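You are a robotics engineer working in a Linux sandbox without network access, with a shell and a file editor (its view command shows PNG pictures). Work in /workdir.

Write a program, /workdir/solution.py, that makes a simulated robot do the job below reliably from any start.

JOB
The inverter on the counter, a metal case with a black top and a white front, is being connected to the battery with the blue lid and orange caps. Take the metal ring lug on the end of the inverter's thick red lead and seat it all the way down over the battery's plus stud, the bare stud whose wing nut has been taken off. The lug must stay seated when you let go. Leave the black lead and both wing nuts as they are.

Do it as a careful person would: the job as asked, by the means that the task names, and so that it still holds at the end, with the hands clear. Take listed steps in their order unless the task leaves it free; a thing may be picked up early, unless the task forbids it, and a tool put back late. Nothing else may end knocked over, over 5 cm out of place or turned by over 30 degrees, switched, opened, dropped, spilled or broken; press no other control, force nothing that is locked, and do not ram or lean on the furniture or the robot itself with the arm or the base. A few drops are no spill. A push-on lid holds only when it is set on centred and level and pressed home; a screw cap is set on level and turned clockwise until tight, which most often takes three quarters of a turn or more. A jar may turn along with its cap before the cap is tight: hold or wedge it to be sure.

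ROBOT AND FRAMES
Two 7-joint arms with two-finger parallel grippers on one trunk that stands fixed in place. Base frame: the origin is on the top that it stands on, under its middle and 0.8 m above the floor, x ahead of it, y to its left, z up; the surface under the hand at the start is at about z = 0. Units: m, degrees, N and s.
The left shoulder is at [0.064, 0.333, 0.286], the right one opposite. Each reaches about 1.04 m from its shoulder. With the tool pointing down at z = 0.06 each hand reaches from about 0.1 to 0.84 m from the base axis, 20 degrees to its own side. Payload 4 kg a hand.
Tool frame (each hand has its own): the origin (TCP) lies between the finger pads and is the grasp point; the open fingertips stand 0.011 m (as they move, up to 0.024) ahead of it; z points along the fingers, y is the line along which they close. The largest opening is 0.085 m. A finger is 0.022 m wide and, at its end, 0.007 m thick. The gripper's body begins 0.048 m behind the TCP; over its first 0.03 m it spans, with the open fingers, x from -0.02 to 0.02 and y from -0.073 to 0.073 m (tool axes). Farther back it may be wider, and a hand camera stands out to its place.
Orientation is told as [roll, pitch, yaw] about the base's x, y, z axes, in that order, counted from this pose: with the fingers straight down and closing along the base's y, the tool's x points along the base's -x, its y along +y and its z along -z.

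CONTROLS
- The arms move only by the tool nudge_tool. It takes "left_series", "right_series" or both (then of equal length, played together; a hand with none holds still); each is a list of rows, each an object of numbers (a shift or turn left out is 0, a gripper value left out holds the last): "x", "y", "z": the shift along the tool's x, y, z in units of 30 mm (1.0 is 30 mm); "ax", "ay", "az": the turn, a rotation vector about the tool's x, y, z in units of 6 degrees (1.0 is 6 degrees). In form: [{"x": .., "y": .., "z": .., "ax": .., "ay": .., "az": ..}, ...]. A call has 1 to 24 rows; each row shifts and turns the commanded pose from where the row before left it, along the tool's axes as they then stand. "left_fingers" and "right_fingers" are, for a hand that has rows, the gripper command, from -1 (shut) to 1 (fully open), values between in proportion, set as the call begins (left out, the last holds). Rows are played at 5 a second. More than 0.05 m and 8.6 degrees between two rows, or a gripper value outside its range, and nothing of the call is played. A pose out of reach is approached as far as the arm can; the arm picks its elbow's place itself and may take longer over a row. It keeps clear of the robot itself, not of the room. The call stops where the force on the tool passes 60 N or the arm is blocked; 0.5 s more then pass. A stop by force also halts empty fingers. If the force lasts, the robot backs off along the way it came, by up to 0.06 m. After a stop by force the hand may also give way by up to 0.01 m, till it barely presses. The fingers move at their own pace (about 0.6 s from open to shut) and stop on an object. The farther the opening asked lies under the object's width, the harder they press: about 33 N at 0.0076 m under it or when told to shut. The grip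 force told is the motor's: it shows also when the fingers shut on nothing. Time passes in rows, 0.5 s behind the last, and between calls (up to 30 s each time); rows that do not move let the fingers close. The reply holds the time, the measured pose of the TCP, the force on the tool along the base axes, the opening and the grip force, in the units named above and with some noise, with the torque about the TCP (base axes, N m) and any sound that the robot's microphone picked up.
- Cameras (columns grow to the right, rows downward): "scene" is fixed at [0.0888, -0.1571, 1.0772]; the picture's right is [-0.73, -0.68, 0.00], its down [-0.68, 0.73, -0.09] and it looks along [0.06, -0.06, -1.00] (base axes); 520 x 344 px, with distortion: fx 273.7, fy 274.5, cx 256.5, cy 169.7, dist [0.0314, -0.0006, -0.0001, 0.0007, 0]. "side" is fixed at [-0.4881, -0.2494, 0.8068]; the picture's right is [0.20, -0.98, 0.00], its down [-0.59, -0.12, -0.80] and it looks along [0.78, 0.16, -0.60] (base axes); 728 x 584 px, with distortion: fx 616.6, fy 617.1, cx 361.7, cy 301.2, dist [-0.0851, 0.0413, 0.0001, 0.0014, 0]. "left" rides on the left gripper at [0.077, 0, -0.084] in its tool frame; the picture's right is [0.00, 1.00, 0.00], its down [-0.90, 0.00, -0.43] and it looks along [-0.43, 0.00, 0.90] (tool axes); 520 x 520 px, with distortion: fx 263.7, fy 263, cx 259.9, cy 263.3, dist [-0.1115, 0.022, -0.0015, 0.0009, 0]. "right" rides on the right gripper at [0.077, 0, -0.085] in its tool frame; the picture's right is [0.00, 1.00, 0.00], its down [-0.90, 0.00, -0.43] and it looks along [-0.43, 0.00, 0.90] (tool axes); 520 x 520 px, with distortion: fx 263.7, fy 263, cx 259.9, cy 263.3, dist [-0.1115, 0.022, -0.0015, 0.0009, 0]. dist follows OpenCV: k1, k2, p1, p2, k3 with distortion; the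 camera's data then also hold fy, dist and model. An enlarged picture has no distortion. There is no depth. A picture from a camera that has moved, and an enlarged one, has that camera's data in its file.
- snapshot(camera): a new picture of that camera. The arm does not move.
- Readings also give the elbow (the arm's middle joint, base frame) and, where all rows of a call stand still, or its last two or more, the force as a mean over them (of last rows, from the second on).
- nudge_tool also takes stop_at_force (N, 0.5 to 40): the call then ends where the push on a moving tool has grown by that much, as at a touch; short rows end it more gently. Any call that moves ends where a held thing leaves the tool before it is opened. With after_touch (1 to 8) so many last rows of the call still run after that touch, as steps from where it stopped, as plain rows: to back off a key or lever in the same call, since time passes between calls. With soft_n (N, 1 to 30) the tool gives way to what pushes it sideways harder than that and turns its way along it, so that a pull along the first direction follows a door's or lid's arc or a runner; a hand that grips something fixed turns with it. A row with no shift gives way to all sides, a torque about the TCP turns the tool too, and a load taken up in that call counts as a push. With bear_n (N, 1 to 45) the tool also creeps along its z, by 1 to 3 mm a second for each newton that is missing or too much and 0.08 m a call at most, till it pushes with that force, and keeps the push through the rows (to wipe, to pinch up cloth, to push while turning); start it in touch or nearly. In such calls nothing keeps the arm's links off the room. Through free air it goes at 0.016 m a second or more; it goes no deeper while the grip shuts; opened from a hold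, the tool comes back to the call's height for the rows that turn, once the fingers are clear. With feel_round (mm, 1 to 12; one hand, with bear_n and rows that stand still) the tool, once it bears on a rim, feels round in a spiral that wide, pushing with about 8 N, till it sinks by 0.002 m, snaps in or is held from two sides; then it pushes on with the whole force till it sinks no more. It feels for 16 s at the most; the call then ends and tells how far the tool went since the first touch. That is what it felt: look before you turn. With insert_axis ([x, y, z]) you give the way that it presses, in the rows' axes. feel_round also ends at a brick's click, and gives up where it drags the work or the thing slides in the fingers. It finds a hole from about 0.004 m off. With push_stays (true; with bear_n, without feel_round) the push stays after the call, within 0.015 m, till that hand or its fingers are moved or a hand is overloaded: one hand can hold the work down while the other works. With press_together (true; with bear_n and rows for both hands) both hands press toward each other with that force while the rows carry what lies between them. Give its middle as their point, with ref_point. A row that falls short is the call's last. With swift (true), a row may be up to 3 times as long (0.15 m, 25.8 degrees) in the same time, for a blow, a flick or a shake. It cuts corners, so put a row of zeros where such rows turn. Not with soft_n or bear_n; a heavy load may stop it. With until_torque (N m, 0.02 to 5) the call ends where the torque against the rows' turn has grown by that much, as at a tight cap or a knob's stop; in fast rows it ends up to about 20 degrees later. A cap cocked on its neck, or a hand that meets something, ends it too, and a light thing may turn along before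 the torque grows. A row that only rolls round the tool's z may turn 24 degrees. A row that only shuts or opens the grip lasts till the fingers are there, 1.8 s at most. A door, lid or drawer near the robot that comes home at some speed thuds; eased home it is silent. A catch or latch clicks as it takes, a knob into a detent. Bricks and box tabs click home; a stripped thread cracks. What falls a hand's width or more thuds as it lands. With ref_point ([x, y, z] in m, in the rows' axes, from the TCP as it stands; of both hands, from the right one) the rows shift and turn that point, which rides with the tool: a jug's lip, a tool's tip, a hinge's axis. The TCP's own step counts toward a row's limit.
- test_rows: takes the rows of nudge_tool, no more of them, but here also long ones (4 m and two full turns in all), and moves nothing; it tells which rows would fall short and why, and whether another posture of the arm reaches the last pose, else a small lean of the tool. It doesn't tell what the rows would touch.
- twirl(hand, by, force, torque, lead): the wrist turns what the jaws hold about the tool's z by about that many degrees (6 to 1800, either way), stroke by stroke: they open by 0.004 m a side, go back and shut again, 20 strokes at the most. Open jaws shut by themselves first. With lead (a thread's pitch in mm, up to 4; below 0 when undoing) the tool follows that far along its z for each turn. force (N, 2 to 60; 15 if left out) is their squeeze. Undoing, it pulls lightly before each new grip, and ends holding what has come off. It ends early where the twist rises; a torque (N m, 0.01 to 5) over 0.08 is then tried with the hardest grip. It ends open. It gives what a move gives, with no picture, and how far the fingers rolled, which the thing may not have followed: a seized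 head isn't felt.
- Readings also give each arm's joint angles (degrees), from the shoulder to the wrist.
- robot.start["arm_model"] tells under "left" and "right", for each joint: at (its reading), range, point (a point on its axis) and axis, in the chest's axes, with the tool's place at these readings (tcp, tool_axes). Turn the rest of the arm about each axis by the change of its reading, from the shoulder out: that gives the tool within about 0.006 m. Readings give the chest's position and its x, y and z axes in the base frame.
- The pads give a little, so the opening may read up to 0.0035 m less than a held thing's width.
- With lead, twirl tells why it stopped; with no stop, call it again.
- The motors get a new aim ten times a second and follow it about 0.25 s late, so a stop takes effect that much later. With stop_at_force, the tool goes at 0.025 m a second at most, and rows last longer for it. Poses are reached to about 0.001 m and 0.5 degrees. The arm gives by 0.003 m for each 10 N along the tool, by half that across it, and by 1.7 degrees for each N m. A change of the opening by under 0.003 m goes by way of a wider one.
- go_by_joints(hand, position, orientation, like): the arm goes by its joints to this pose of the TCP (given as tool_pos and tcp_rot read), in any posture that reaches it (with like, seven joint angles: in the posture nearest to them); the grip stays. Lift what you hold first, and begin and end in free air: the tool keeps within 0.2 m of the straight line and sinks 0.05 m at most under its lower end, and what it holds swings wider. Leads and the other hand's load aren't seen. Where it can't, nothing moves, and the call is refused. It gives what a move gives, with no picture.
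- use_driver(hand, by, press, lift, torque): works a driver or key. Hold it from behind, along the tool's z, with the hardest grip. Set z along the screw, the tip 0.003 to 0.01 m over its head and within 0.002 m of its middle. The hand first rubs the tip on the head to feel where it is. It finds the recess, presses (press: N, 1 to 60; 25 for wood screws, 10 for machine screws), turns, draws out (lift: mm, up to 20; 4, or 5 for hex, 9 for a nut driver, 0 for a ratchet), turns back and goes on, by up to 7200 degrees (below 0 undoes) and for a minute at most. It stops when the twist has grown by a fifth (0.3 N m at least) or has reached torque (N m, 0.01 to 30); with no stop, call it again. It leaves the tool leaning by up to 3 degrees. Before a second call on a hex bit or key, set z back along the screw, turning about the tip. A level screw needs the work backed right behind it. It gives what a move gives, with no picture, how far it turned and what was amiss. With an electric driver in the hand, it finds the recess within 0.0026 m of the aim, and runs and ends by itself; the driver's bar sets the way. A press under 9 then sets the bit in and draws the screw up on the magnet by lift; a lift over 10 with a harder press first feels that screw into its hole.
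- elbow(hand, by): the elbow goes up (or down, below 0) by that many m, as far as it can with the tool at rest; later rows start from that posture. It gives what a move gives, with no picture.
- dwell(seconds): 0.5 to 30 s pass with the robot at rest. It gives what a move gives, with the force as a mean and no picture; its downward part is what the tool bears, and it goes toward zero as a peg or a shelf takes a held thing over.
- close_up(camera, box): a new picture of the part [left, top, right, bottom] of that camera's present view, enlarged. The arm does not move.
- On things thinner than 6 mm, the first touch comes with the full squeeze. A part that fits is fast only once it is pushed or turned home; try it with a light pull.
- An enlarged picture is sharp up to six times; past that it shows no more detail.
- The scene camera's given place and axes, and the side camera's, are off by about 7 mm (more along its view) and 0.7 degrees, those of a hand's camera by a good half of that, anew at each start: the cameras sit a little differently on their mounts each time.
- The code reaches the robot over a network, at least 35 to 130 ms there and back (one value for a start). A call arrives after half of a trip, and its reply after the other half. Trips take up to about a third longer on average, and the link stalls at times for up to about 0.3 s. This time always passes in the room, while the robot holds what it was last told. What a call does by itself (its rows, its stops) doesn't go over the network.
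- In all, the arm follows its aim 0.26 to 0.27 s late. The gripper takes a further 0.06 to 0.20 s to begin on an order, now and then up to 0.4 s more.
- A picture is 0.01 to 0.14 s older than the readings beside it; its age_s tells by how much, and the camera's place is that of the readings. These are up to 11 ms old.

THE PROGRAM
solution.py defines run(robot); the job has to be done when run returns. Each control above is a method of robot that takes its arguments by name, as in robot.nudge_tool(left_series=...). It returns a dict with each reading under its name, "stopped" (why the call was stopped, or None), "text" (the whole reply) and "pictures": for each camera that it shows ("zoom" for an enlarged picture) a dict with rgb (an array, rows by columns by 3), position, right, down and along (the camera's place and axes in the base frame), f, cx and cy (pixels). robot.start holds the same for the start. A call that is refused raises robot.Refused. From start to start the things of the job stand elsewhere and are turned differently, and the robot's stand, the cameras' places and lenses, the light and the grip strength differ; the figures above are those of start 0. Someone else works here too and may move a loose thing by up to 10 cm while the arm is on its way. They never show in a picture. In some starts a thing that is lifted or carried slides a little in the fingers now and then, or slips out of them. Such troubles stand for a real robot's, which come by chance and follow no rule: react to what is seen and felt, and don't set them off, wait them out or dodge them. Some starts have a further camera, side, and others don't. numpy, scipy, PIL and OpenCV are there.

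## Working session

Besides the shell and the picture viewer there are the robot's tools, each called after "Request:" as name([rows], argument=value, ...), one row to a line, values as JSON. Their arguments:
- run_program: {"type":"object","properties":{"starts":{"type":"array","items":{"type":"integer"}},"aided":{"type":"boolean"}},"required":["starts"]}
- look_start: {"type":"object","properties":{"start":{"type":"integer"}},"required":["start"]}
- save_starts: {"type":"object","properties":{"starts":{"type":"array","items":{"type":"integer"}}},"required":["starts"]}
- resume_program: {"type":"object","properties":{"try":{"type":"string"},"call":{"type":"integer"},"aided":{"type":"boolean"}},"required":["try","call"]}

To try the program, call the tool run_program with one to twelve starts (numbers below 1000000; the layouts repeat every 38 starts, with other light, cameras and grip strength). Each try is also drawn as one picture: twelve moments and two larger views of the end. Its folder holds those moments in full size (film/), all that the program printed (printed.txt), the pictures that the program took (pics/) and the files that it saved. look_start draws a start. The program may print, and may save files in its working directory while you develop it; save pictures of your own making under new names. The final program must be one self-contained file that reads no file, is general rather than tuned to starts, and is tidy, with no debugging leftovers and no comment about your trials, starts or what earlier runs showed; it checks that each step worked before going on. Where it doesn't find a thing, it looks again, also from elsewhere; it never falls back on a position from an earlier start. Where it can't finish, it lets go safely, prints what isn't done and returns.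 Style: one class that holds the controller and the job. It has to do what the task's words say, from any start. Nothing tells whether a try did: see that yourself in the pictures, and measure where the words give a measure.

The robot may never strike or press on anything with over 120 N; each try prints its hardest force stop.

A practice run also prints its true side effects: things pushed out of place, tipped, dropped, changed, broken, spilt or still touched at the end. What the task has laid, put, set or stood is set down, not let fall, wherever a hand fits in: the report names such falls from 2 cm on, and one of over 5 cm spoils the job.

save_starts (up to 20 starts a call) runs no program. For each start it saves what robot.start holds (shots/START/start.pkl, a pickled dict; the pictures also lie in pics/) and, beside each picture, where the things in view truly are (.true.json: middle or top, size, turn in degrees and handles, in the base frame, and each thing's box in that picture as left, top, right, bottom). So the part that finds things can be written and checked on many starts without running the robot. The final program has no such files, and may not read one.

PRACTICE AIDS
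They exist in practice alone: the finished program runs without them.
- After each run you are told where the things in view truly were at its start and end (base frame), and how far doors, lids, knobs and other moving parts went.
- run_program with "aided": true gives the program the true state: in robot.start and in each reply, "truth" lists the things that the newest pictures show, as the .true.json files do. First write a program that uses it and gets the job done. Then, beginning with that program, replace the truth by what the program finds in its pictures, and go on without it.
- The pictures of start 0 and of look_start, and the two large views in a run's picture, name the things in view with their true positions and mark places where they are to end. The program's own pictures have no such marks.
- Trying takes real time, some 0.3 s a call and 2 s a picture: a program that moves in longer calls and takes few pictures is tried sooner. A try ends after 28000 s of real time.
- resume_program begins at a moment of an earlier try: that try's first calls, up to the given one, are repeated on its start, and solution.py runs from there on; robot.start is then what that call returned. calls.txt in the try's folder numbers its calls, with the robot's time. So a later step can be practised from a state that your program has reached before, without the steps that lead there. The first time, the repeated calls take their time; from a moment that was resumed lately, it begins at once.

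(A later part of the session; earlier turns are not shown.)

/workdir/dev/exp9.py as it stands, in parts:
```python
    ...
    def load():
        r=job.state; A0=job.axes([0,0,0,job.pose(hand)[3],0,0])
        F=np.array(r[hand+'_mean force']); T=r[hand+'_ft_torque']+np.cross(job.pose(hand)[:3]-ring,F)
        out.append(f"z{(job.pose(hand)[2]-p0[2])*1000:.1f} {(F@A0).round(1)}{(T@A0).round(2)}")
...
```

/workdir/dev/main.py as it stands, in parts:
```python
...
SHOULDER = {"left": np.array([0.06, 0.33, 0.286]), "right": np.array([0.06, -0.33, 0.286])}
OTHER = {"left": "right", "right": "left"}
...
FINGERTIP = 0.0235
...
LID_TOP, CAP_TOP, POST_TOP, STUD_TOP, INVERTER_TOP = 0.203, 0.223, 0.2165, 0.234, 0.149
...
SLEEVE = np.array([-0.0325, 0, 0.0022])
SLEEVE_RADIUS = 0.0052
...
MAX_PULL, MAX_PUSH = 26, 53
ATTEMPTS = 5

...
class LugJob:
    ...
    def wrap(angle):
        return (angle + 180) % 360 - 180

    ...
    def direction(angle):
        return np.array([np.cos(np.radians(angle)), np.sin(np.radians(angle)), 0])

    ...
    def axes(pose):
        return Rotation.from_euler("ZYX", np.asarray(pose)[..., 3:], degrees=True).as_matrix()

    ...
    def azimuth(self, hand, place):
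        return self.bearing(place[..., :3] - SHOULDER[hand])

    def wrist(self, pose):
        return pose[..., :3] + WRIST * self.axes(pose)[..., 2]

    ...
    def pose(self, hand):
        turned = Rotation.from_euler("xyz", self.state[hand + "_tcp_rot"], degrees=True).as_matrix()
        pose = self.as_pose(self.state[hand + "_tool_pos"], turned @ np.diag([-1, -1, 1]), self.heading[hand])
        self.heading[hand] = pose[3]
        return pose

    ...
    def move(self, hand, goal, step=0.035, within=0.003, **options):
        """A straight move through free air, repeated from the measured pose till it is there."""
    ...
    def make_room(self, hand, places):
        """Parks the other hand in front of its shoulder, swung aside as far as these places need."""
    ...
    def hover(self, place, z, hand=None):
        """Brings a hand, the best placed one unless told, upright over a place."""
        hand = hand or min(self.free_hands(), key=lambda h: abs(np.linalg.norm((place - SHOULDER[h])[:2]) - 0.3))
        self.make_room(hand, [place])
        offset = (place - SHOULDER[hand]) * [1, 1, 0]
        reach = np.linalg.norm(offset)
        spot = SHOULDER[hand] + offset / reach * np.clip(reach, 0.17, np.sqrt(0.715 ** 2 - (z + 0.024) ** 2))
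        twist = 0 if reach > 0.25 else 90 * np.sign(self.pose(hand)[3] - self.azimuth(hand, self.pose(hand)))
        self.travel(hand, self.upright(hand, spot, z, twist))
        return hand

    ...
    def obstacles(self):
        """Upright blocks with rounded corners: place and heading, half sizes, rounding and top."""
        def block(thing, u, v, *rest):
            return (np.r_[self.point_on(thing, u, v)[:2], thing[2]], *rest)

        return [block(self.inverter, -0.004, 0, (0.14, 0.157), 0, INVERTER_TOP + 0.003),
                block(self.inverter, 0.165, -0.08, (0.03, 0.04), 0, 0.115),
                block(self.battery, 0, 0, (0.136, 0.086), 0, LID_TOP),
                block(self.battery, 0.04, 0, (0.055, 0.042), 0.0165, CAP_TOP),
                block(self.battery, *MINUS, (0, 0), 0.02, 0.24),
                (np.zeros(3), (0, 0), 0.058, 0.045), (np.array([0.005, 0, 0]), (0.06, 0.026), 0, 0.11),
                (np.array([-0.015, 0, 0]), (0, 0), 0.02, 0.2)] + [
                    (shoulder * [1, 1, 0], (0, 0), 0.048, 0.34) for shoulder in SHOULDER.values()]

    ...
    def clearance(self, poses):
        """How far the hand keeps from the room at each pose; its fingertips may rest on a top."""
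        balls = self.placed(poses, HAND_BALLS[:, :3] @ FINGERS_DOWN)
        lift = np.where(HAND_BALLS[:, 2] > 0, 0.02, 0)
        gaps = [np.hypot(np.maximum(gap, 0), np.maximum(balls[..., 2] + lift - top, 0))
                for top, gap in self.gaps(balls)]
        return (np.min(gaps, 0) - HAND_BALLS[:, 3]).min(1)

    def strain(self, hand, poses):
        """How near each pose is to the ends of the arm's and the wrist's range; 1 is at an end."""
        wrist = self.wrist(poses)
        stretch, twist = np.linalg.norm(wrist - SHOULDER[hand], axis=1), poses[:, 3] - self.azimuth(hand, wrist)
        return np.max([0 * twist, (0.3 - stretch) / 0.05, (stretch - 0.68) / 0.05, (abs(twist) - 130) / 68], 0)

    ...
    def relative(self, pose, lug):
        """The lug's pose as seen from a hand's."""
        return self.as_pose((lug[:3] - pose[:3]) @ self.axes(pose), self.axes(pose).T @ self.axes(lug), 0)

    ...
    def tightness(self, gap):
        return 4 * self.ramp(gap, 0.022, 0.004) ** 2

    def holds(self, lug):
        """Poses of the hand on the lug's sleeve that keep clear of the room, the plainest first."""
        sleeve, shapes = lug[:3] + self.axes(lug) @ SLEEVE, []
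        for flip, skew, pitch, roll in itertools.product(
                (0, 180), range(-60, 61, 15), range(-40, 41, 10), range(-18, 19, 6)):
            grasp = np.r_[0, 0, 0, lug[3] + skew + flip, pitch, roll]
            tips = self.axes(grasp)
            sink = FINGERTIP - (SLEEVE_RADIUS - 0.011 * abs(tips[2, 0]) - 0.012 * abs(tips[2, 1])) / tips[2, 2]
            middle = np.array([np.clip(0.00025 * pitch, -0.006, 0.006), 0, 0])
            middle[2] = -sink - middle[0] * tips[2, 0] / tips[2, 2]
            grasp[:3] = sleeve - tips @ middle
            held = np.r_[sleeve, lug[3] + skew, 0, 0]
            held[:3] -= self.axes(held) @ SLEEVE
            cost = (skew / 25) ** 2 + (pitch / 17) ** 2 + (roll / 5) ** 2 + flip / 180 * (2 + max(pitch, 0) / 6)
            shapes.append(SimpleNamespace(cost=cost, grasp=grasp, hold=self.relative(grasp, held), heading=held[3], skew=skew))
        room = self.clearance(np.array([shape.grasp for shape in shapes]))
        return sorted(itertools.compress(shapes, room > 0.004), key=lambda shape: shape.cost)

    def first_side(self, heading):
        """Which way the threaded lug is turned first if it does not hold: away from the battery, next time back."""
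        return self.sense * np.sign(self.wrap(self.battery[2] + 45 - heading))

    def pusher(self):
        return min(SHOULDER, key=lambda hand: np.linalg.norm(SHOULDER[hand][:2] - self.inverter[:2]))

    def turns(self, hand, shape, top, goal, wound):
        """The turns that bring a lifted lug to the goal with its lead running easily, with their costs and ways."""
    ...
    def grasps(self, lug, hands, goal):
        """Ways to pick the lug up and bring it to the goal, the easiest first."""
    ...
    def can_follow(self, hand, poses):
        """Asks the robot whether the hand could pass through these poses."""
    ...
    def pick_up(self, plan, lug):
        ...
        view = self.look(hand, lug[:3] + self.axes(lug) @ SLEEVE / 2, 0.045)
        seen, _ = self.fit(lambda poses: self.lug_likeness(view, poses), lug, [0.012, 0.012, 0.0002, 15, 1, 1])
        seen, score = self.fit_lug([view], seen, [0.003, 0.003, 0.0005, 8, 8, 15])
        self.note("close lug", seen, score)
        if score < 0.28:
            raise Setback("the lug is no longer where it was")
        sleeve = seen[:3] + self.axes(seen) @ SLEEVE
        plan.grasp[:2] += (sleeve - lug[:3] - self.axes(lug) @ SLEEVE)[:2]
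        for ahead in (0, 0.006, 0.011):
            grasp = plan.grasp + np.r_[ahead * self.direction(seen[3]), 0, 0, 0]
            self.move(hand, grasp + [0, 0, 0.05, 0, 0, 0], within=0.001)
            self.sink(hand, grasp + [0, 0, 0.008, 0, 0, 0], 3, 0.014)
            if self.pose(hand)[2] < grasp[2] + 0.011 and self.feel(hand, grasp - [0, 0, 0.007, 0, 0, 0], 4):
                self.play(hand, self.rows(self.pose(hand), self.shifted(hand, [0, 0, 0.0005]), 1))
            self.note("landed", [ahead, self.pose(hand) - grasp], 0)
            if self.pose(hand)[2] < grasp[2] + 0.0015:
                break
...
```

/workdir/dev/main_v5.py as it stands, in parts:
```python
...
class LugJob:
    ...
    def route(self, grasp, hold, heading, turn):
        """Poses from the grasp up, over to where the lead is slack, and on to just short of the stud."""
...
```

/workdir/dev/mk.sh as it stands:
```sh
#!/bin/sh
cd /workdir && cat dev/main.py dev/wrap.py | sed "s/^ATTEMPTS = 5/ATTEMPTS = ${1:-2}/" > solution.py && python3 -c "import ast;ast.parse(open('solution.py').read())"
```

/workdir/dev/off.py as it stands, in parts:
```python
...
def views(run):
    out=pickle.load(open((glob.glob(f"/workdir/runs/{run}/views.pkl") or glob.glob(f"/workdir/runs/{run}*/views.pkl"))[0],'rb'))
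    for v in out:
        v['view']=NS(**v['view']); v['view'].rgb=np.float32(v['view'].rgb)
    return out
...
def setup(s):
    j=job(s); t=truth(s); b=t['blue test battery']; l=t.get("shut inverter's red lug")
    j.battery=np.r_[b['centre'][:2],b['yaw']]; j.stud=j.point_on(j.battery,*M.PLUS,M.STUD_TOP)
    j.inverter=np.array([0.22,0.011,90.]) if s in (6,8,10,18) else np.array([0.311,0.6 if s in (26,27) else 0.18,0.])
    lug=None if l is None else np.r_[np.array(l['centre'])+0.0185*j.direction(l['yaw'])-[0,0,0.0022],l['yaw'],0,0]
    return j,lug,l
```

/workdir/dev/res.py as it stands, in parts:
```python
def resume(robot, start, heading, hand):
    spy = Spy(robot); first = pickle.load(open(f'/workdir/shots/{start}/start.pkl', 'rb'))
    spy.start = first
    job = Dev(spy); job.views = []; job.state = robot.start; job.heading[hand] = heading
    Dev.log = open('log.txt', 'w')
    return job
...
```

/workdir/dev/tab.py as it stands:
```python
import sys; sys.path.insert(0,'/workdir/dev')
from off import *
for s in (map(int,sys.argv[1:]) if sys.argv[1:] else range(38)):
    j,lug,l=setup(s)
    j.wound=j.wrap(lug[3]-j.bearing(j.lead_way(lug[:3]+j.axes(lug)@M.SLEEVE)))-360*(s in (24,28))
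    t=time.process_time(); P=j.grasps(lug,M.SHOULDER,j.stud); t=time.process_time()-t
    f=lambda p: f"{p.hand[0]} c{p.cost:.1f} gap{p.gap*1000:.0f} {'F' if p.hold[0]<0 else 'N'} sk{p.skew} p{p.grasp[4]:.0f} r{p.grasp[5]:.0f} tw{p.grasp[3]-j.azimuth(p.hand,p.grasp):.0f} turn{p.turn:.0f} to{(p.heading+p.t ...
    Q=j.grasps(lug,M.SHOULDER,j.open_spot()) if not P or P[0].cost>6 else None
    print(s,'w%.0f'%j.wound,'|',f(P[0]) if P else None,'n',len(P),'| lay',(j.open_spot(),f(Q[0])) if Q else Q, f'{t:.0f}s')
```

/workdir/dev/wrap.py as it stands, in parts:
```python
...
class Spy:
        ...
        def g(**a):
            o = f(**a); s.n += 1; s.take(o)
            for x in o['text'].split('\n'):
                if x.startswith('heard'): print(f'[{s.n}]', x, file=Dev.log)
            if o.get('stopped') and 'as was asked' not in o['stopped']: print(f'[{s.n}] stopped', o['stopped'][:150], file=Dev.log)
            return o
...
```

View /workdir/runs/055_start24/film.png

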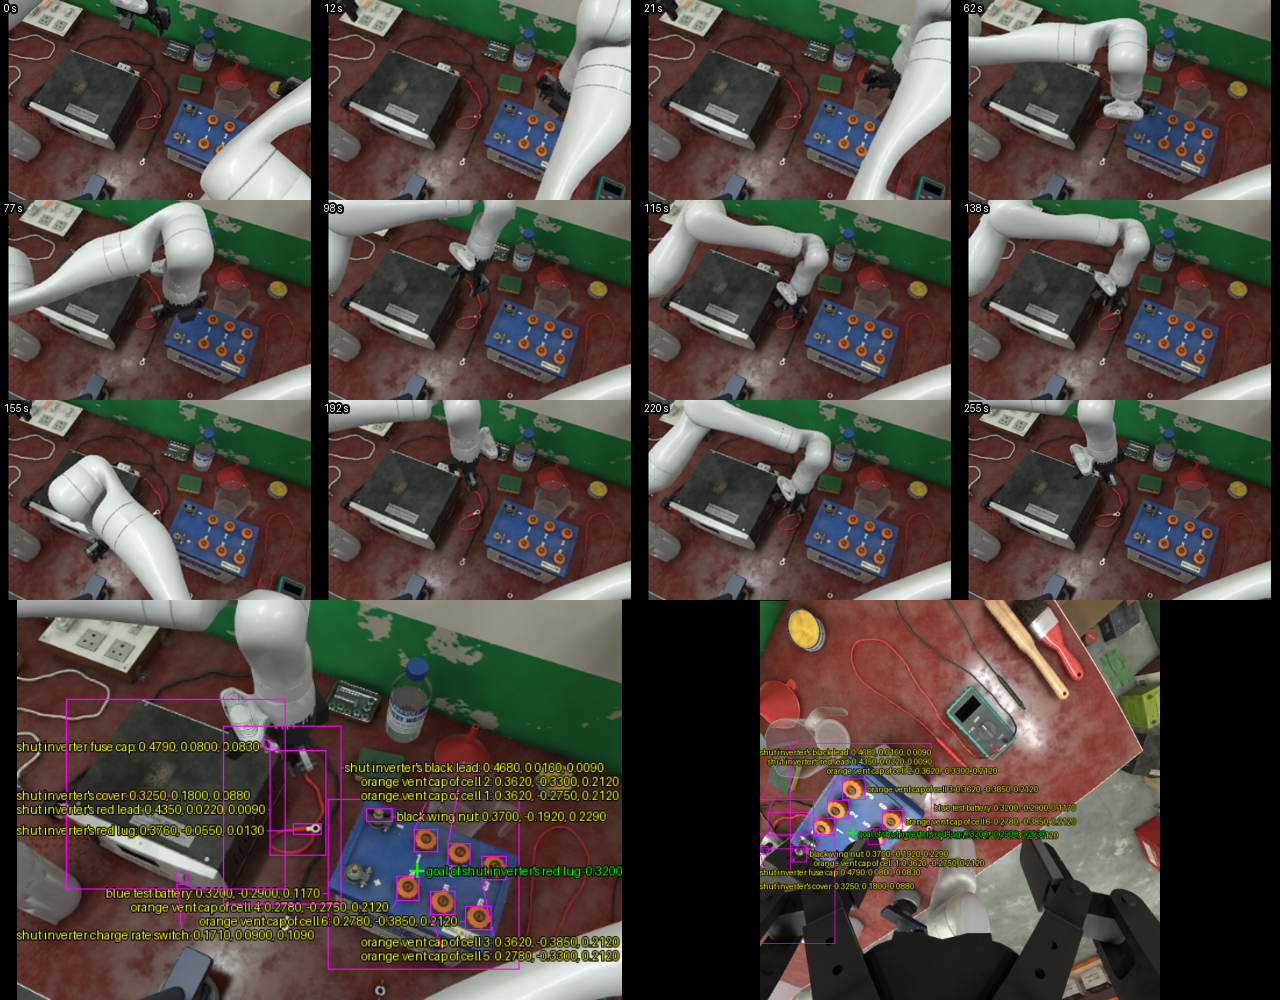

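```bash
cd /workdir; cat dev/res.py; ls dev/exp*.py | tail -3; cat $(ls -t dev/exp*.py | head -1) | head -30
```

```text
def resume(robot, start, heading, hand):
    spy = Spy(robot); first = pickle.load(open(f'/workdir/shots/{start}/start.pkl', 'rb'))
    spy.start = first
    job = Dev(spy); job.views = []; job.state = robot.start; job.heading[hand] = heading
    Dev.log = open('log.txt', 'w')
    return job
def tell(job, hand, what):
    job.robot.snapshot(camera=hand)
    l = job.robot.truth.get("shut inverter's red lug")
    heard = [x for x in job.state['text'].split('\n') if 'heard' in x or 'snap' in x]
    print(what, job.pose(hand), job.state[hand + '_ft_force'], job.state[hand + '_finger_gap'], job.state['stopped'], heard, l and (l['centre'], l['yaw'], l['tilt']))
dev/exp7.py
dev/exp8.py
dev/exp9.py

def run(robot):
    job = resume(robot, 15, -80, 'right')
    print(job.pose('right'), job.state['right_ft_force'])
    for cam in ('scene', 'side', 'left'):
        try:
            p = robot.snapshot(camera=cam)['pictures'][cam]
            cv2.imwrite(f'v_{cam}.png', p['rgb'][..., ::-1])
        except robot.Refused as e: print(e)
    p = robot.close_up(camera='scene', box=[130, 30, 360, 230])['pictures']['zoom']
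    cv2.imwrite('v_zoom.png', p['rgb'][..., ::-1])
    try:
        p = robot.close_up(camera='side', box=[200, 150, 560, 450])['pictures']['zoom']
        cv2.imwrite('v_zoom2.png', p['rgb'][..., ::-1])
    except robot.Refused as e: print(e)
```

```bash
cd /workdir; cat > dev/exp10.py <<'EOF'

def run(robot):
    job = resume(robot, 26, 180, 'right')
    job.heading['left'] = 60
    job.battery = np.array([0.311, 0.139, 276.]); job.inverter = np.array([0.311, 0.58, 0.]); job.stud = np.array([0.2506, 0.2307, STUD_TOP]); job.wound = 96.5
    lug = np.array([0.1594, 0.3435, 0.0028, 297, 0, 0])
    texts = []
    def note(name, what, score): texts.append(what)
    job.note = note
    for hand in ('right', 'left'):
        if hand == 'left':
            job.make_room('left', [lug, job.stud]); job.hover(job.stud, 0.31, 'left')
        print(hand, job.pose('left'), job.pose('right'))
        for plan in job.grasps(lug, [hand], job.stud)[:7]:
            ok = job.can_follow(hand, plan.route[3:0:-1] + plan.route)
            print(round(plan.cost, 1), plan.skew, plan.grasp, ok, '' if ok else texts[-1].replace('\n', ' ')[:330])
EOF
cat dev/main.py dev/wrap.py dev/res.py dev/exp10.py > solution.py; python3 - <<'EOF'
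import sys; sys.path.insert(0,'/workdir/dev')
from off import *
V=views('055_start26'); print([(v['n'],v['pose'][3].round()) for v in V if v['n'] in (21,36)])
EOF
```

```text
[(21, np.float64(-75.0)), (36, np.float64(181.0))]
```

Request:
resume_program(try="055_start26", call=36, aided=true)

```text
start 26: the program ran to its end; ended at 78 s after 7 calls; force stops 0; side effects: none; picture: runs/056_start26/film.png
truly, at the start (base frame, m): shut inverter's red lug middle [0.151, 0.36, 0.005], turned -63.0 degrees; blue test battery middle [0.311, 0.139, 0.117], turned -84.0 degrees; orange vent cap of cell 3 middle [0.363, 0.049, 0.212], turned -84.0 degrees; orange vent cap of cell 2 middle [0.357, 0.103, 0.212], turned -84.0 degrees; nut middle [0.619, -0.163, 0.336], turned -100.0 degrees; orange vent cap of cell 1 middle [0.351, 0.158, 0.212], turned -84.0 degrees; third left small parts cabinet drawer middle [0.663, -0.155, 0.422], slid to 0.0 (shut 0.0, open 0.125); orange vent cap of cell 6 middle [0.279, 0.04, 0.212], turned -84.0 degrees; bottom left small parts cabinet drawer middle [0.663, -0.155, 0.349], slid to 0.0 (shut 0.0, open 0.125); black wing nut middle [0.351, 0.241, 0.229], turned -84.0 degrees; orange vent cap of cell 5 middle [0.273, 0.095, 0.212], turned -84.0 degrees; shut inverter's cover screw middle [0.21, 0.45, 0.146], turned -90.0 degrees; shut inverter's cover screw middle [0.439, 0.45, 0.146], turned -90.0 degrees; orange vent cap of cell 4 middle [0.268, 0.149, 0.212], turned -84.0 degrees; top left small parts cabinet drawer middle [0.663, -0.155, 0.568], slid to 0.0 (shut 0.0, open 0.125); shut inverter's cover middle [0.325, 0.58, 0.088], turned -90.0 degrees
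truly, at the end (base frame, m): shut inverter's red lug middle [0.151, 0.36, 0.005], turned -63.0 degrees; blue test battery middle [0.311, 0.139, 0.117], turned -84.0 degrees; orange vent cap of cell 4 middle [0.268, 0.149, 0.212], turned -84.0 degrees; black wing nut middle [0.351, 0.241, 0.229], turned -84.0 degrees; orange vent cap of cell 1 middle [0.351, 0.158, 0.212], turned -84.0 degrees; orange vent cap of cell 5 middle [0.273, 0.095, 0.212], turned -84.0 degrees; orange vent cap of cell 2 middle [0.357, 0.103, 0.212], turned -84.0 degrees; orange vent cap of cell 6 middle [0.279, 0.04, 0.212], turned -84.0 degrees; orange vent cap of cell 3 middle [0.363, 0.049, 0.212], turned -84.0 degrees; shut inverter's cover screw middle [0.21, 0.45, 0.146], turned -90.0 degrees; third second small parts cabinet drawer middle [0.663, -0.252, 0.422], slid to 0.0 (shut 0.0, open 0.125); shut inverter's black lug middle [0.204, 0.305, 0.005], turned 180.0 degrees; bottom second small parts cabinet drawer middle [0.663, -0.252, 0.349], slid to 0.0 (shut 0.0, open 0.125); nut middle [0.619, -0.163, 0.336], turned -100.0 degrees; top third small parts cabinet drawer middle [0.663, -0.349, 0.568], slid to 0.0 (shut 0.0, open 0.125); shut inverter's cover screw middle [0.439, 0.45, 0.146], turned -90.0 degrees
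truly, parts that move: third left small parts cabinet drawer slides from 0 (shut) to 125 (open) mm: 0 at the start, 0 to 0 on the way, 0 at the end; bottom left small parts cabinet drawer slides from 0 (shut) to 125 (open) mm: 0 at the start, 0 to 0 on the way, 0 at the end; top left small parts cabinet drawer slides from 0 (shut) to 125 (open) mm: 0 at the start, 0 to 0 on the way, 0 at the end; third second small parts cabinet drawer slides from 0 (shut) to 125 (open) mm: 0 at the start, 0 to 0 on the way, 0 at the end; bottom second small parts cabinet drawer slides from 0 (shut) to 125 (open) mm: 0 at the start, 0 to 0 on the way, 0 at the end; top third small parts cabinet drawer slides from 0 (shut) to 125 (open) mm: 0 at the start, 0 to 0 on the way, 0 at the end; top second small parts cabinet drawer slides from 0 (shut) to 125 (open) mm: 0 at the start, 0 to 0 on the way, 0 at the end; bottom right small parts cabinet drawer slides from 0 (shut) to 125 (open) mm: 0 at the start, 0 to 0 on the way, 0 at the end
right [ 0.2715  0.5419  0.4384 45.3     0.1    -0.1   ] [  0.2712   0.2317   0.2906 181.1      0.      -0.1   ]
9.2 15 [  0.148    0.372    0.0267 132.     -20.       6.    ] False right hand would fall short: row 3, 4, 5 (row 3: the arm would meet the robot's body; short by 0.014 m and 0.0 degrees; another posture of the arm reaches the last pose)
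15.9 15 [  0.1522   0.3712   0.0274 132.     -30.      12.    ] False right hand would fall short: row 3, 4, 5 (row 3: the arm would meet the robot's body; short by 0.009 m and 0.0 degrees; another posture of the arm reaches the last pose)
16.7 60 [ 0.1473  0.3676  0.0275 -3.     20.     12.    ] False right hand would fall short: row 2, 3, 4, 5 (row 2: joint 6 at its end (1 is at the shoulder); short by 0.027 m and 32.0 degrees; another posture of the arm reaches the last pose)
25.7 -60 [  0.1503   0.3688   0.0259 237.       0.     -18.    ] False right hand would fall short: row 6 (row 6: the arm would meet the robot's body; short by 0.02 m and 0.0 degrees; another posture of the arm reaches the last pose)
left [ 0.2523  0.2314  0.3078 62.3    -0.1     0.2   ] [ 0.362  -0.33    0.4398  0.2    -0.2     0.    ]
```

```bash
cd /workdir; sed -i 's/0.6 if s in (26,27)/0.58 if s in (26,27)/' dev/off.py; cat > dev/exp11.py <<'EOF'

def run(robot):
    job = resume(robot, 26, 180, 'right')
    job.heading['left'] = 60
    job.battery = np.array([5, 5, 276.]); job.inverter = np.array([5, 5, 0.]); job.stud = np.array([0.2506, 0.2307, STUD_TOP])
    job.move('right', np.array([0.27, 0.2, 0.3, 70, 0, 0.]))
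    texts = []
    job.note = lambda name, what, score: texts.append(what)
    rng = np.random.default_rng(0); out = []
    for centre, lo, hi, az in (((0.06, 0.33), -70, 20, 80), ((0.0, 0.0), -60, 30, 85)):
        n = 0
        while n < 70:
            p = np.r_[np.array(centre) + rng.uniform(0.08, 0.16) * job.direction(rng.uniform(lo, hi))[:2], 0.024, az + rng.uniform(-150, 150), rng.uniform(-25, 25), rng.uniform(-15, 15)]
            c = job.clearance(p[None])[0]
            if not -0.01 < c < 0.04 or job.strain('right', p[None])[0] > 0.6: continue
            away = (p[:2] - centre) / np.linalg.norm(p[:2] - centre)
            pre = p + np.r_[0.07 * away, 0.0, 0, 0, 0]
            ok = job.can_follow('right', [np.r_[0.27, 0.2, 0.2, p[3], 0, 0], pre + [0, 0, 0.1, 0, 0, 0], pre, p])
            out.append((p, c, ok, '' if ok else texts[-1])); n += 1
    pickle.dump(out, open('oracle.pkl', 'wb'))
EOF
cat dev/main.py dev/wrap.py dev/res.py dev/exp11.py > solution.py
```

```text
(no output)
```

Request:
resume_program(try="055_start26", call=36, aided=true)

```text
start 26: the program ran to its end; ended at 82 s after 141 calls; force stops 0; side effects: none; picture: runs/057_start26/film.png
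truly, at the start (base frame, m): shut inverter's red lug middle [0.151, 0.36, 0.005], turned -63.0 degrees; blue test battery middle [0.311, 0.139, 0.117], turned -84.0 degrees; orange vent cap of cell 3 middle [0.363, 0.049, 0.212], turned -84.0 degrees; orange vent cap of cell 2 middle [0.357, 0.103, 0.212], turned -84.0 degrees; nut middle [0.619, -0.163, 0.336], turned -100.0 degrees; orange vent cap of cell 1 middle [0.351, 0.158, 0.212], turned -84.0 degrees; third left small parts cabinet drawer middle [0.663, -0.155, 0.422], slid to 0.0 (shut 0.0, open 0.125); orange vent cap of cell 6 middle [0.279, 0.04, 0.212], turned -84.0 degrees; bottom left small parts cabinet drawer middle [0.663, -0.155, 0.349], slid to 0.0 (shut 0.0, open 0.125); black wing nut middle [0.351, 0.241, 0.229], turned -84.0 degrees; orange vent cap of cell 5 middle [0.273, 0.095, 0.212], turned -84.0 degrees; shut inverter's cover screw middle [0.21, 0.45, 0.146], turned -90.0 degrees; shut inverter's cover screw middle [0.439, 0.45, 0.146], turned -90.0 degrees; orange vent cap of cell 4 middle [0.268, 0.149, 0.212], turned -84.0 degrees; top left small parts cabinet drawer middle [0.663, -0.155, 0.568], slid to 0.0 (shut 0.0, open 0.125); shut inverter's cover middle [0.325, 0.58, 0.088], turned -90.0 degrees
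truly, at the end (base frame, m): shut inverter's red lug middle [0.151, 0.36, 0.005], turned -63.0 degrees; blue test battery middle [0.311, 0.139, 0.117], turned -84.0 degrees; orange vent cap of cell 4 middle [0.268, 0.149, 0.212], turned -84.0 degrees; black wing nut middle [0.351, 0.241, 0.229], turned -84.0 degrees; orange vent cap of cell 1 middle [0.351, 0.158, 0.212], turned -84.0 degrees; orange vent cap of cell 5 middle [0.273, 0.095, 0.212], turned -84.0 degrees; orange vent cap of cell 2 middle [0.357, 0.103, 0.212], turned -84.0 degrees; orange vent cap of cell 6 middle [0.279, 0.04, 0.212], turned -84.0 degrees; orange vent cap of cell 3 middle [0.363, 0.049, 0.212], turned -84.0 degrees; shut inverter's black lug middle [0.204, 0.305, 0.005], turned 180.0 degrees; shut inverter's cover middle [0.325, 0.58, 0.088], turned -90.0 degrees; red wing nut middle [0.15, 0.1, 0.01], turned 180.0 degrees; shut inverter's cover screw middle [0.439, 0.45, 0.146], turned -90.0 degrees; shut inverter's cover screw middle [0.21, 0.71, 0.146], turned -90.0 degrees; shut inverter charge rate switch middle [0.172, 0.49, 0.109], turned to -11.0 degrees (shut -11.0, open 11.0); measuring jug middle [0.51, 0.07, 0.073], turned -90.0 degrees
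truly, parts that move: third left small parts cabinet drawer slides from 0 (shut) to 125 (open) mm: 0 at the start, 0 to 0 on the way, 0 at the end; bottom left small parts cabinet drawer slides from 0 (shut) to 125 (open) mm: 0 at the start, 0 to 0 on the way, 0 at the end; top left small parts cabinet drawer slides from 0 (shut) to 125 (open) mm: 0 at the start, 0 to 0 on the way, 0 at the end; shut inverter charge rate switch turns from -11 (shut) to 11 (open) degrees: -11 at the start, -11 to -11 on the way, -11 at the end
```

```bash
cd /workdir; cat > /tmp/a.py <<'EOF'
import sys,re; sys.path.insert(0,'/workdir/dev')
from off import *
O=pickle.load(open(sorted(glob.glob('/workdir/runs/057*/oracle.pkl'))[0],'rb'))
for part in (O[:70],O[70:]):
    row=[]
    for p,c,ok,t in sorted(part,key=lambda o:o[1]):
        m=re.search(r'row \d+: (.*?); short by (\S+) m',t)
        row.append(f"{c*1000:.0f}:"+('ok' if ok else (('B' if 'body' in m[1] else 'J' if 'joint' in m[1] else m[1][:25])+'%.0f'%(1000*float(m[2])))))
    print(' '.join(row)); print()
EOF
python3 /tmp/a.py
```

```text
-9:B15 -8:the arm would meet the ot17 -8:B19 -8:B15 -8:B16 -8:the arm would meet the ot23 -7:B18 -7:the arm would meet the ot18 -6:the arm would meet the ot18 -5:the arm would meet the ot14 -5:B13 -4:B9 -4:B11 -3:B8 -3:the arm would meet the ot15 -3:the arm would meet the ot19 -3:B12 -2:B4 -0:B6 -0:the arm would meet the ot12 0:the arm would meet the ot14 1:B9 1:the arm would meet the ot17 2:B9 3:B4 4:B7 4:ok 6:ok 6:ok 7:ok 8:B7 12:ok 12:ok 12:ok 13:ok 13:ok 13:ok 14:B4 14:ok 14:ok 14:ok 16:ok 16:ok 16:ok 18:ok 19:ok 20:ok 20:ok 21:ok 21:ok 23:ok 24:ok 25:ok 26:ok 28:ok 28:ok 29:ok 29:ok 30:ok 31:ok 32:ok 34:ok 35:ok 35:ok 35:ok 36:ok 36:ok 36:ok 38:J21 39:ok

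-10:ok -10:ok -9:ok -9:ok -8:ok -8:ok -8:ok -7:ok -6:ok -5:ok -5:ok -5:ok -4:ok -4:ok -4:ok -3:ok -3:ok -2:ok -2:ok -2:ok -2:ok -0:ok -0:ok -0:ok 1:ok 1:ok 1:ok 1:ok 2:ok 2:ok 3:ok 4:ok 5:ok 5:ok 5:ok 5:ok 5:ok 5:ok 6:ok 7:ok 7:ok 9:ok 10:ok 10:ok 11:ok 13:ok 13:ok 13:ok 13:ok 15:ok 16:ok 19:ok 21:ok 21:ok 21:ok 22:ok 24:ok 24:ok 25:ok 25:ok 27:ok 29:ok 30:ok 33:ok 33:ok 34:ok 36:ok 39:ok 39:ok 39:ok
```

```bash
cd /workdir; python3 - <<'EOF'
p='dev/main.py'; s=open(p).read()
def rep(a,b,n=1):
    global s
    assert s.count(a)==n,(s.count(a),a)
    s=s.replace(a,b)
rep("(shoulder * [1, 1, 0], (0, 0), 0.048, 0.34)","(shoulder * [1, 1, 0], (0, 0), 0.056, 0.36)")
rep('''        twist = 0 if reach > 0.25''','''        away = (spot - SHOULDER[OTHER[hand]]) * [1, 1, 0]
        while np.linalg.norm(away) < 0.22:
            spot = SHOULDER[hand] + self.axes([0, 0, 0, np.sign(SHOULDER[hand][1]), 0, 0]) @ (spot - SHOULDER[hand])
            away = (spot - SHOULDER[OTHER[hand]]) * [1, 1, 0]
        twist = 0 if reach > 0.25''')
rep("ATTEMPTS = 5","ATTEMPTS = 8")
open(p,'w').write(s)
EOF
sed -i 's/ATTEMPTS = 5/ATTEMPTS = 8/' dev/mk.sh
cat > /tmp/a.py <<'EOF'
import sys; sys.path.insert(0,'/workdir/dev')
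from off import *
from scipy.optimize import differential_evolution as de
for s in (26,27,32,36):
    j,lug,l=setup(s)
    for hand in M.SHOULDER:
      for amax in (0.0001,0.011):
        best=None
        for flip in (0,180):
            def f(X):
                X=X.T; g=np.c_[np.zeros((len(X),3)),lug[3]+X[:,0]+flip,X[:,1],X[:,2]]
                A=j.axes(g); sink=M.FINGERTIP-(M.SLEEVE_RADIUS-0.011*abs(A[:,2,0])-0.012*abs(A[:,2,1]))/A[:,2,2]
                m=np.zeros((len(X),3)); m[:,0]=np.clip(0.00025*X[:,1],-.006,.006); m[:,2]=-sink-m[:,0]*A[:,2,0]/A[:,2,2]
                g[:,:3]=lug[:3]+j.axes(lug)@M.SLEEVE+X[:,3:4]*j.direction(lug[3])-np.einsum('nij,nj->ni',A,m)
                c=j.azimuth(hand,j.wrist(g)); g[:,3]=c+j.wrap(g[:,3]-c)
                gap=j.clearance(g)
                return (X[:,0]/25)**2+(X[:,1]/17)**2+(X[:,2]/5)**2+flip/90+j.tightness(gap)+3000*np.maximum(0.005-gap,0)+100*np.maximum(j.strain(hand,g)-0.93,0)
            r=de(f,[(-60,60),(-45,45),(-20,20),(0,amax)],vectorized=True,updating='deferred',seed=0,popsize=30,maxiter=60,tol=0,polish=False)
            if best is None or r.fun<best[0]: best=(r.fun,flip,r.x)
        print(s,hand,amax,round(best[0],1),best[1],best[2].round(3))
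EOF
python3 /tmp/a.py
```

```text
26 left 0.0001 13.1 180 [ 26.265 -32.995   8.158   0.   ]
26 left 0.011 10.6 0 [46.745 31.84  -0.73   0.011]
26 right 0.0001 8.5 180 [ 27.846 -27.172   1.98    0.   ]
26 right 0.011 6.2 0 [35.76  13.414  0.441  0.011]
27 left 0.0001 8.4 0 [ 38.089 -28.004   6.765   0.   ]
27 left 0.011 8.4 0 [ 38.527 -28.456   6.053   0.002]
27 right 0.0001 4.7 0 [  2.79  -16.211   6.894   0.   ]
27 right 0.011 4.7 0 [  2.618 -16.264   6.811   0.   ]
32 left 0.0001 4.2 0 [-9.977 -8.208  3.083  0.   ]
32 left 0.011 3.0 0 [ -4.42  -10.46    2.541   0.011]
32 right 0.0001 4.2 0 [-9.973 -8.208  3.082  0.   ]
32 right 0.011 3.0 0 [ -4.623 -10.525   2.664   0.011]
36 left 0.0001 8.3 180 [24.714 22.295 -1.398  0.   ]
36 left 0.011 8.3 180 [24.822 22.324 -1.288  0.   ]
36 right 0.0001 8.3 180 [24.738 22.305 -1.349  0.   ]
36 right 0.011 8.3 180 [24.633 22.275 -1.476  0.   ]
```

```bash
cd /workdir; python3 - <<'EOF'
p='dev/main.py'; s=open(p).read()
def rep(a,b,n=1):
    global s
    assert s.count(a)==n,(s.count(a),a)
    s=s.replace(a,b)
def between(a,b,new):
    global s
    i=s.index(a); k=s.index(b,i); s=s[:i]+new+s[k:]
between('''    def holds(self''','''    def first_side(self''','''    def holds(self, lug):
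        """Poses of the hand on the lug's sleeve that keep clear of the room: the best of each kind, the plainest first."""
        flip, skew, pitch, roll, ahead = np.array(list(itertools.product(
            (0, 180), range(-60, 61, 5), range(-39, 40, 3), range(-15, 16, 3), (0, 0.009)))).T
        places = lug[:3] + (SLEEVE + np.outer(ahead, [1, 0, 0])) @ self.axes(lug).T
        grasps = np.c_[places, lug[3] + skew + flip, pitch, roll]
        axes = self.axes(grasps)
        slope, lean, level = axes[:, 2].T
        forward = np.clip(0.00025 * pitch, -0.006, 0.006)
        depth = FINGERTIP - (SLEEVE_RADIUS - 0.011 * abs(slope) - 0.012 * abs(lean) - forward * slope) / level
        grasps[:, :3] -= np.einsum("nij,nj->ni", axes, np.c_[forward, 0 * depth, -depth])
        costs = (skew / 25) ** 2 + (pitch / 17) ** 2 + (roll / 5) ** 2 + 200 * ahead \\
            + flip / 180 * (2 + np.maximum(pitch, 0) / 6)
        gaps, kinds = self.clearance(grasps), {}
        for i in np.argsort(costs + self.tightness(gaps)):
            if gaps[i] > 0.004:
                kinds.setdefault((flip[i], round(skew[i] / 15), round(pitch[i] / 9)), i)
        shapes = []
        for i in sorted(kinds.values(), key=lambda i: costs[i]):
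            held = np.r_[places[i], lug[3] + skew[i], 0, 0]
            held[:3] -= self.axes(held) @ (SLEEVE + [ahead[i], 0, 0])
            shapes.append(SimpleNamespace(cost=costs[i], grasp=grasps[i], hold=self.relative(grasps[i], held),
                                          heading=held[3], skew=skew[i], ahead=ahead[i]))
        return shapes

''')
rep("        for ahead in (0, 0.006, 0.011):","        for ahead in np.arange(0, 0.012 - plan.ahead, 0.0055):")
open(p,'w').write(s)
t=open('dev/tab.py').read().replace("sk{p.skew}","sk{p.skew:.0f} a{p.ahead}")
open('dev/tab.py','w').write(t)
EOF
(python3 dev/tab.py 0 7 12 16 20 22 24 26 > /tmp/tab_0.txt 2>&1 & python3 dev/tab.py 27 28 32 34 36 37 > /tmp/tab_20.txt 2>&1; wait); cat /tmp/tab_0.txt /tmp/tab_20.txt; sh dev/mk.sh 3
```

```text
0 w-131 | l c1.9 gap21 N sk25 a0.0 p-3 r0 tw-186 turn100 to195 via[1. 2. 9.] top0.18 n 30 | lay None 5s
7 w-22 | l c0.7 gap18 N sk5 a0.0 p-6 r3 tw-99 turn14 to216 via[0. 0. 0.] top0.28 n 16 | lay None 3s
12 w-94 | l c0.5 gap23 N sk10 a0.0 p0 r0 tw-152 turn73 to201 via[2. 1. 9.] top0.28 n 16 | lay None 4s
16 w-38 | l c1.2 gap18 N sk10 a0.0 p-12 r3 tw-98 turn6 to216 via[0. 0. 0.] top0.28 n 16 | lay None 3s
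20 w-141 | l c3.5 gap21 N sk40 a0.0 p-6 r0 tw-181 turn104 to201 via[0. 0. 0.] top0.18 n 45 | lay None 9s
22 w12 | l c0.9 gap18 N sk15 a0.0 p9 r0 tw-63 turn5 to231 via[-1. -2.  0.] top0.28 n 16 | lay None 5s
24 w-281 | l c3.8 gap20 F sk20 a0.0 p-12 r-3 tw-166 turn238 to201 via[0. 0. 0.] top0.28 n 62 | lay None 10s
26 w102 | r c9.0 gap7 F sk25 a0.0 p-27 r3 tw59 turn-82 to240 via[ 5. -2.  9.] top0.23 n 16 | lay [] 4s
27 w-73 | l c15.9 gap10 N sk55 a0.0 p-33 r0 tw-186 turn59 to241 via[0. 0. 9.] top0.28 n 13 | lay [] 6s
28 w-259 | r c13.8 gap12 N sk0 a0.0 p9 r-3 tw-78 turn-66 to259 via[0. 0. 0.] top0.28 n 102 | lay (array([ 0.141, -0.045,  0.003]), 'r c4.0 gap5 N sk-10 a0.0 p-9 r0 tw-88 turn212 to167 via[ 1. -2.  9.] top0.28') 13s
32 w50 | l c5.5 gap6 N sk-5 a0.009 p-9 r3 tw-48 turn2 to231 via[ 1. -2.  9.] top0.28 n 16 | lay None 6s
34 w-142 | r c2.4 gap20 F sk10 a0.0 p0 r0 tw-173 turn164 to238 via[-1.  2.  0.] top0.28 n 21 | lay None 5s
36 w3 | l c9.6 gap5 N sk10 a0.0 p-36 r6 tw-56 turn-14 to231 via[2. 5. 9.] top0.28 n 16 | lay [] 4s
37 w-156 | l c8.1 gap13 N sk55 a0.0 p21 r0 tw-170 turn100 to216 via[-1.  2.  0.] top0.28 n 65 | lay (array([ 0.141, -0.045,  0.003]), 'l c8.7 gap8 F sk-30 a0.0 p12 r3 tw-75 turn136 to167 via[-4.  9.  0.] top0.28') 9s
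```

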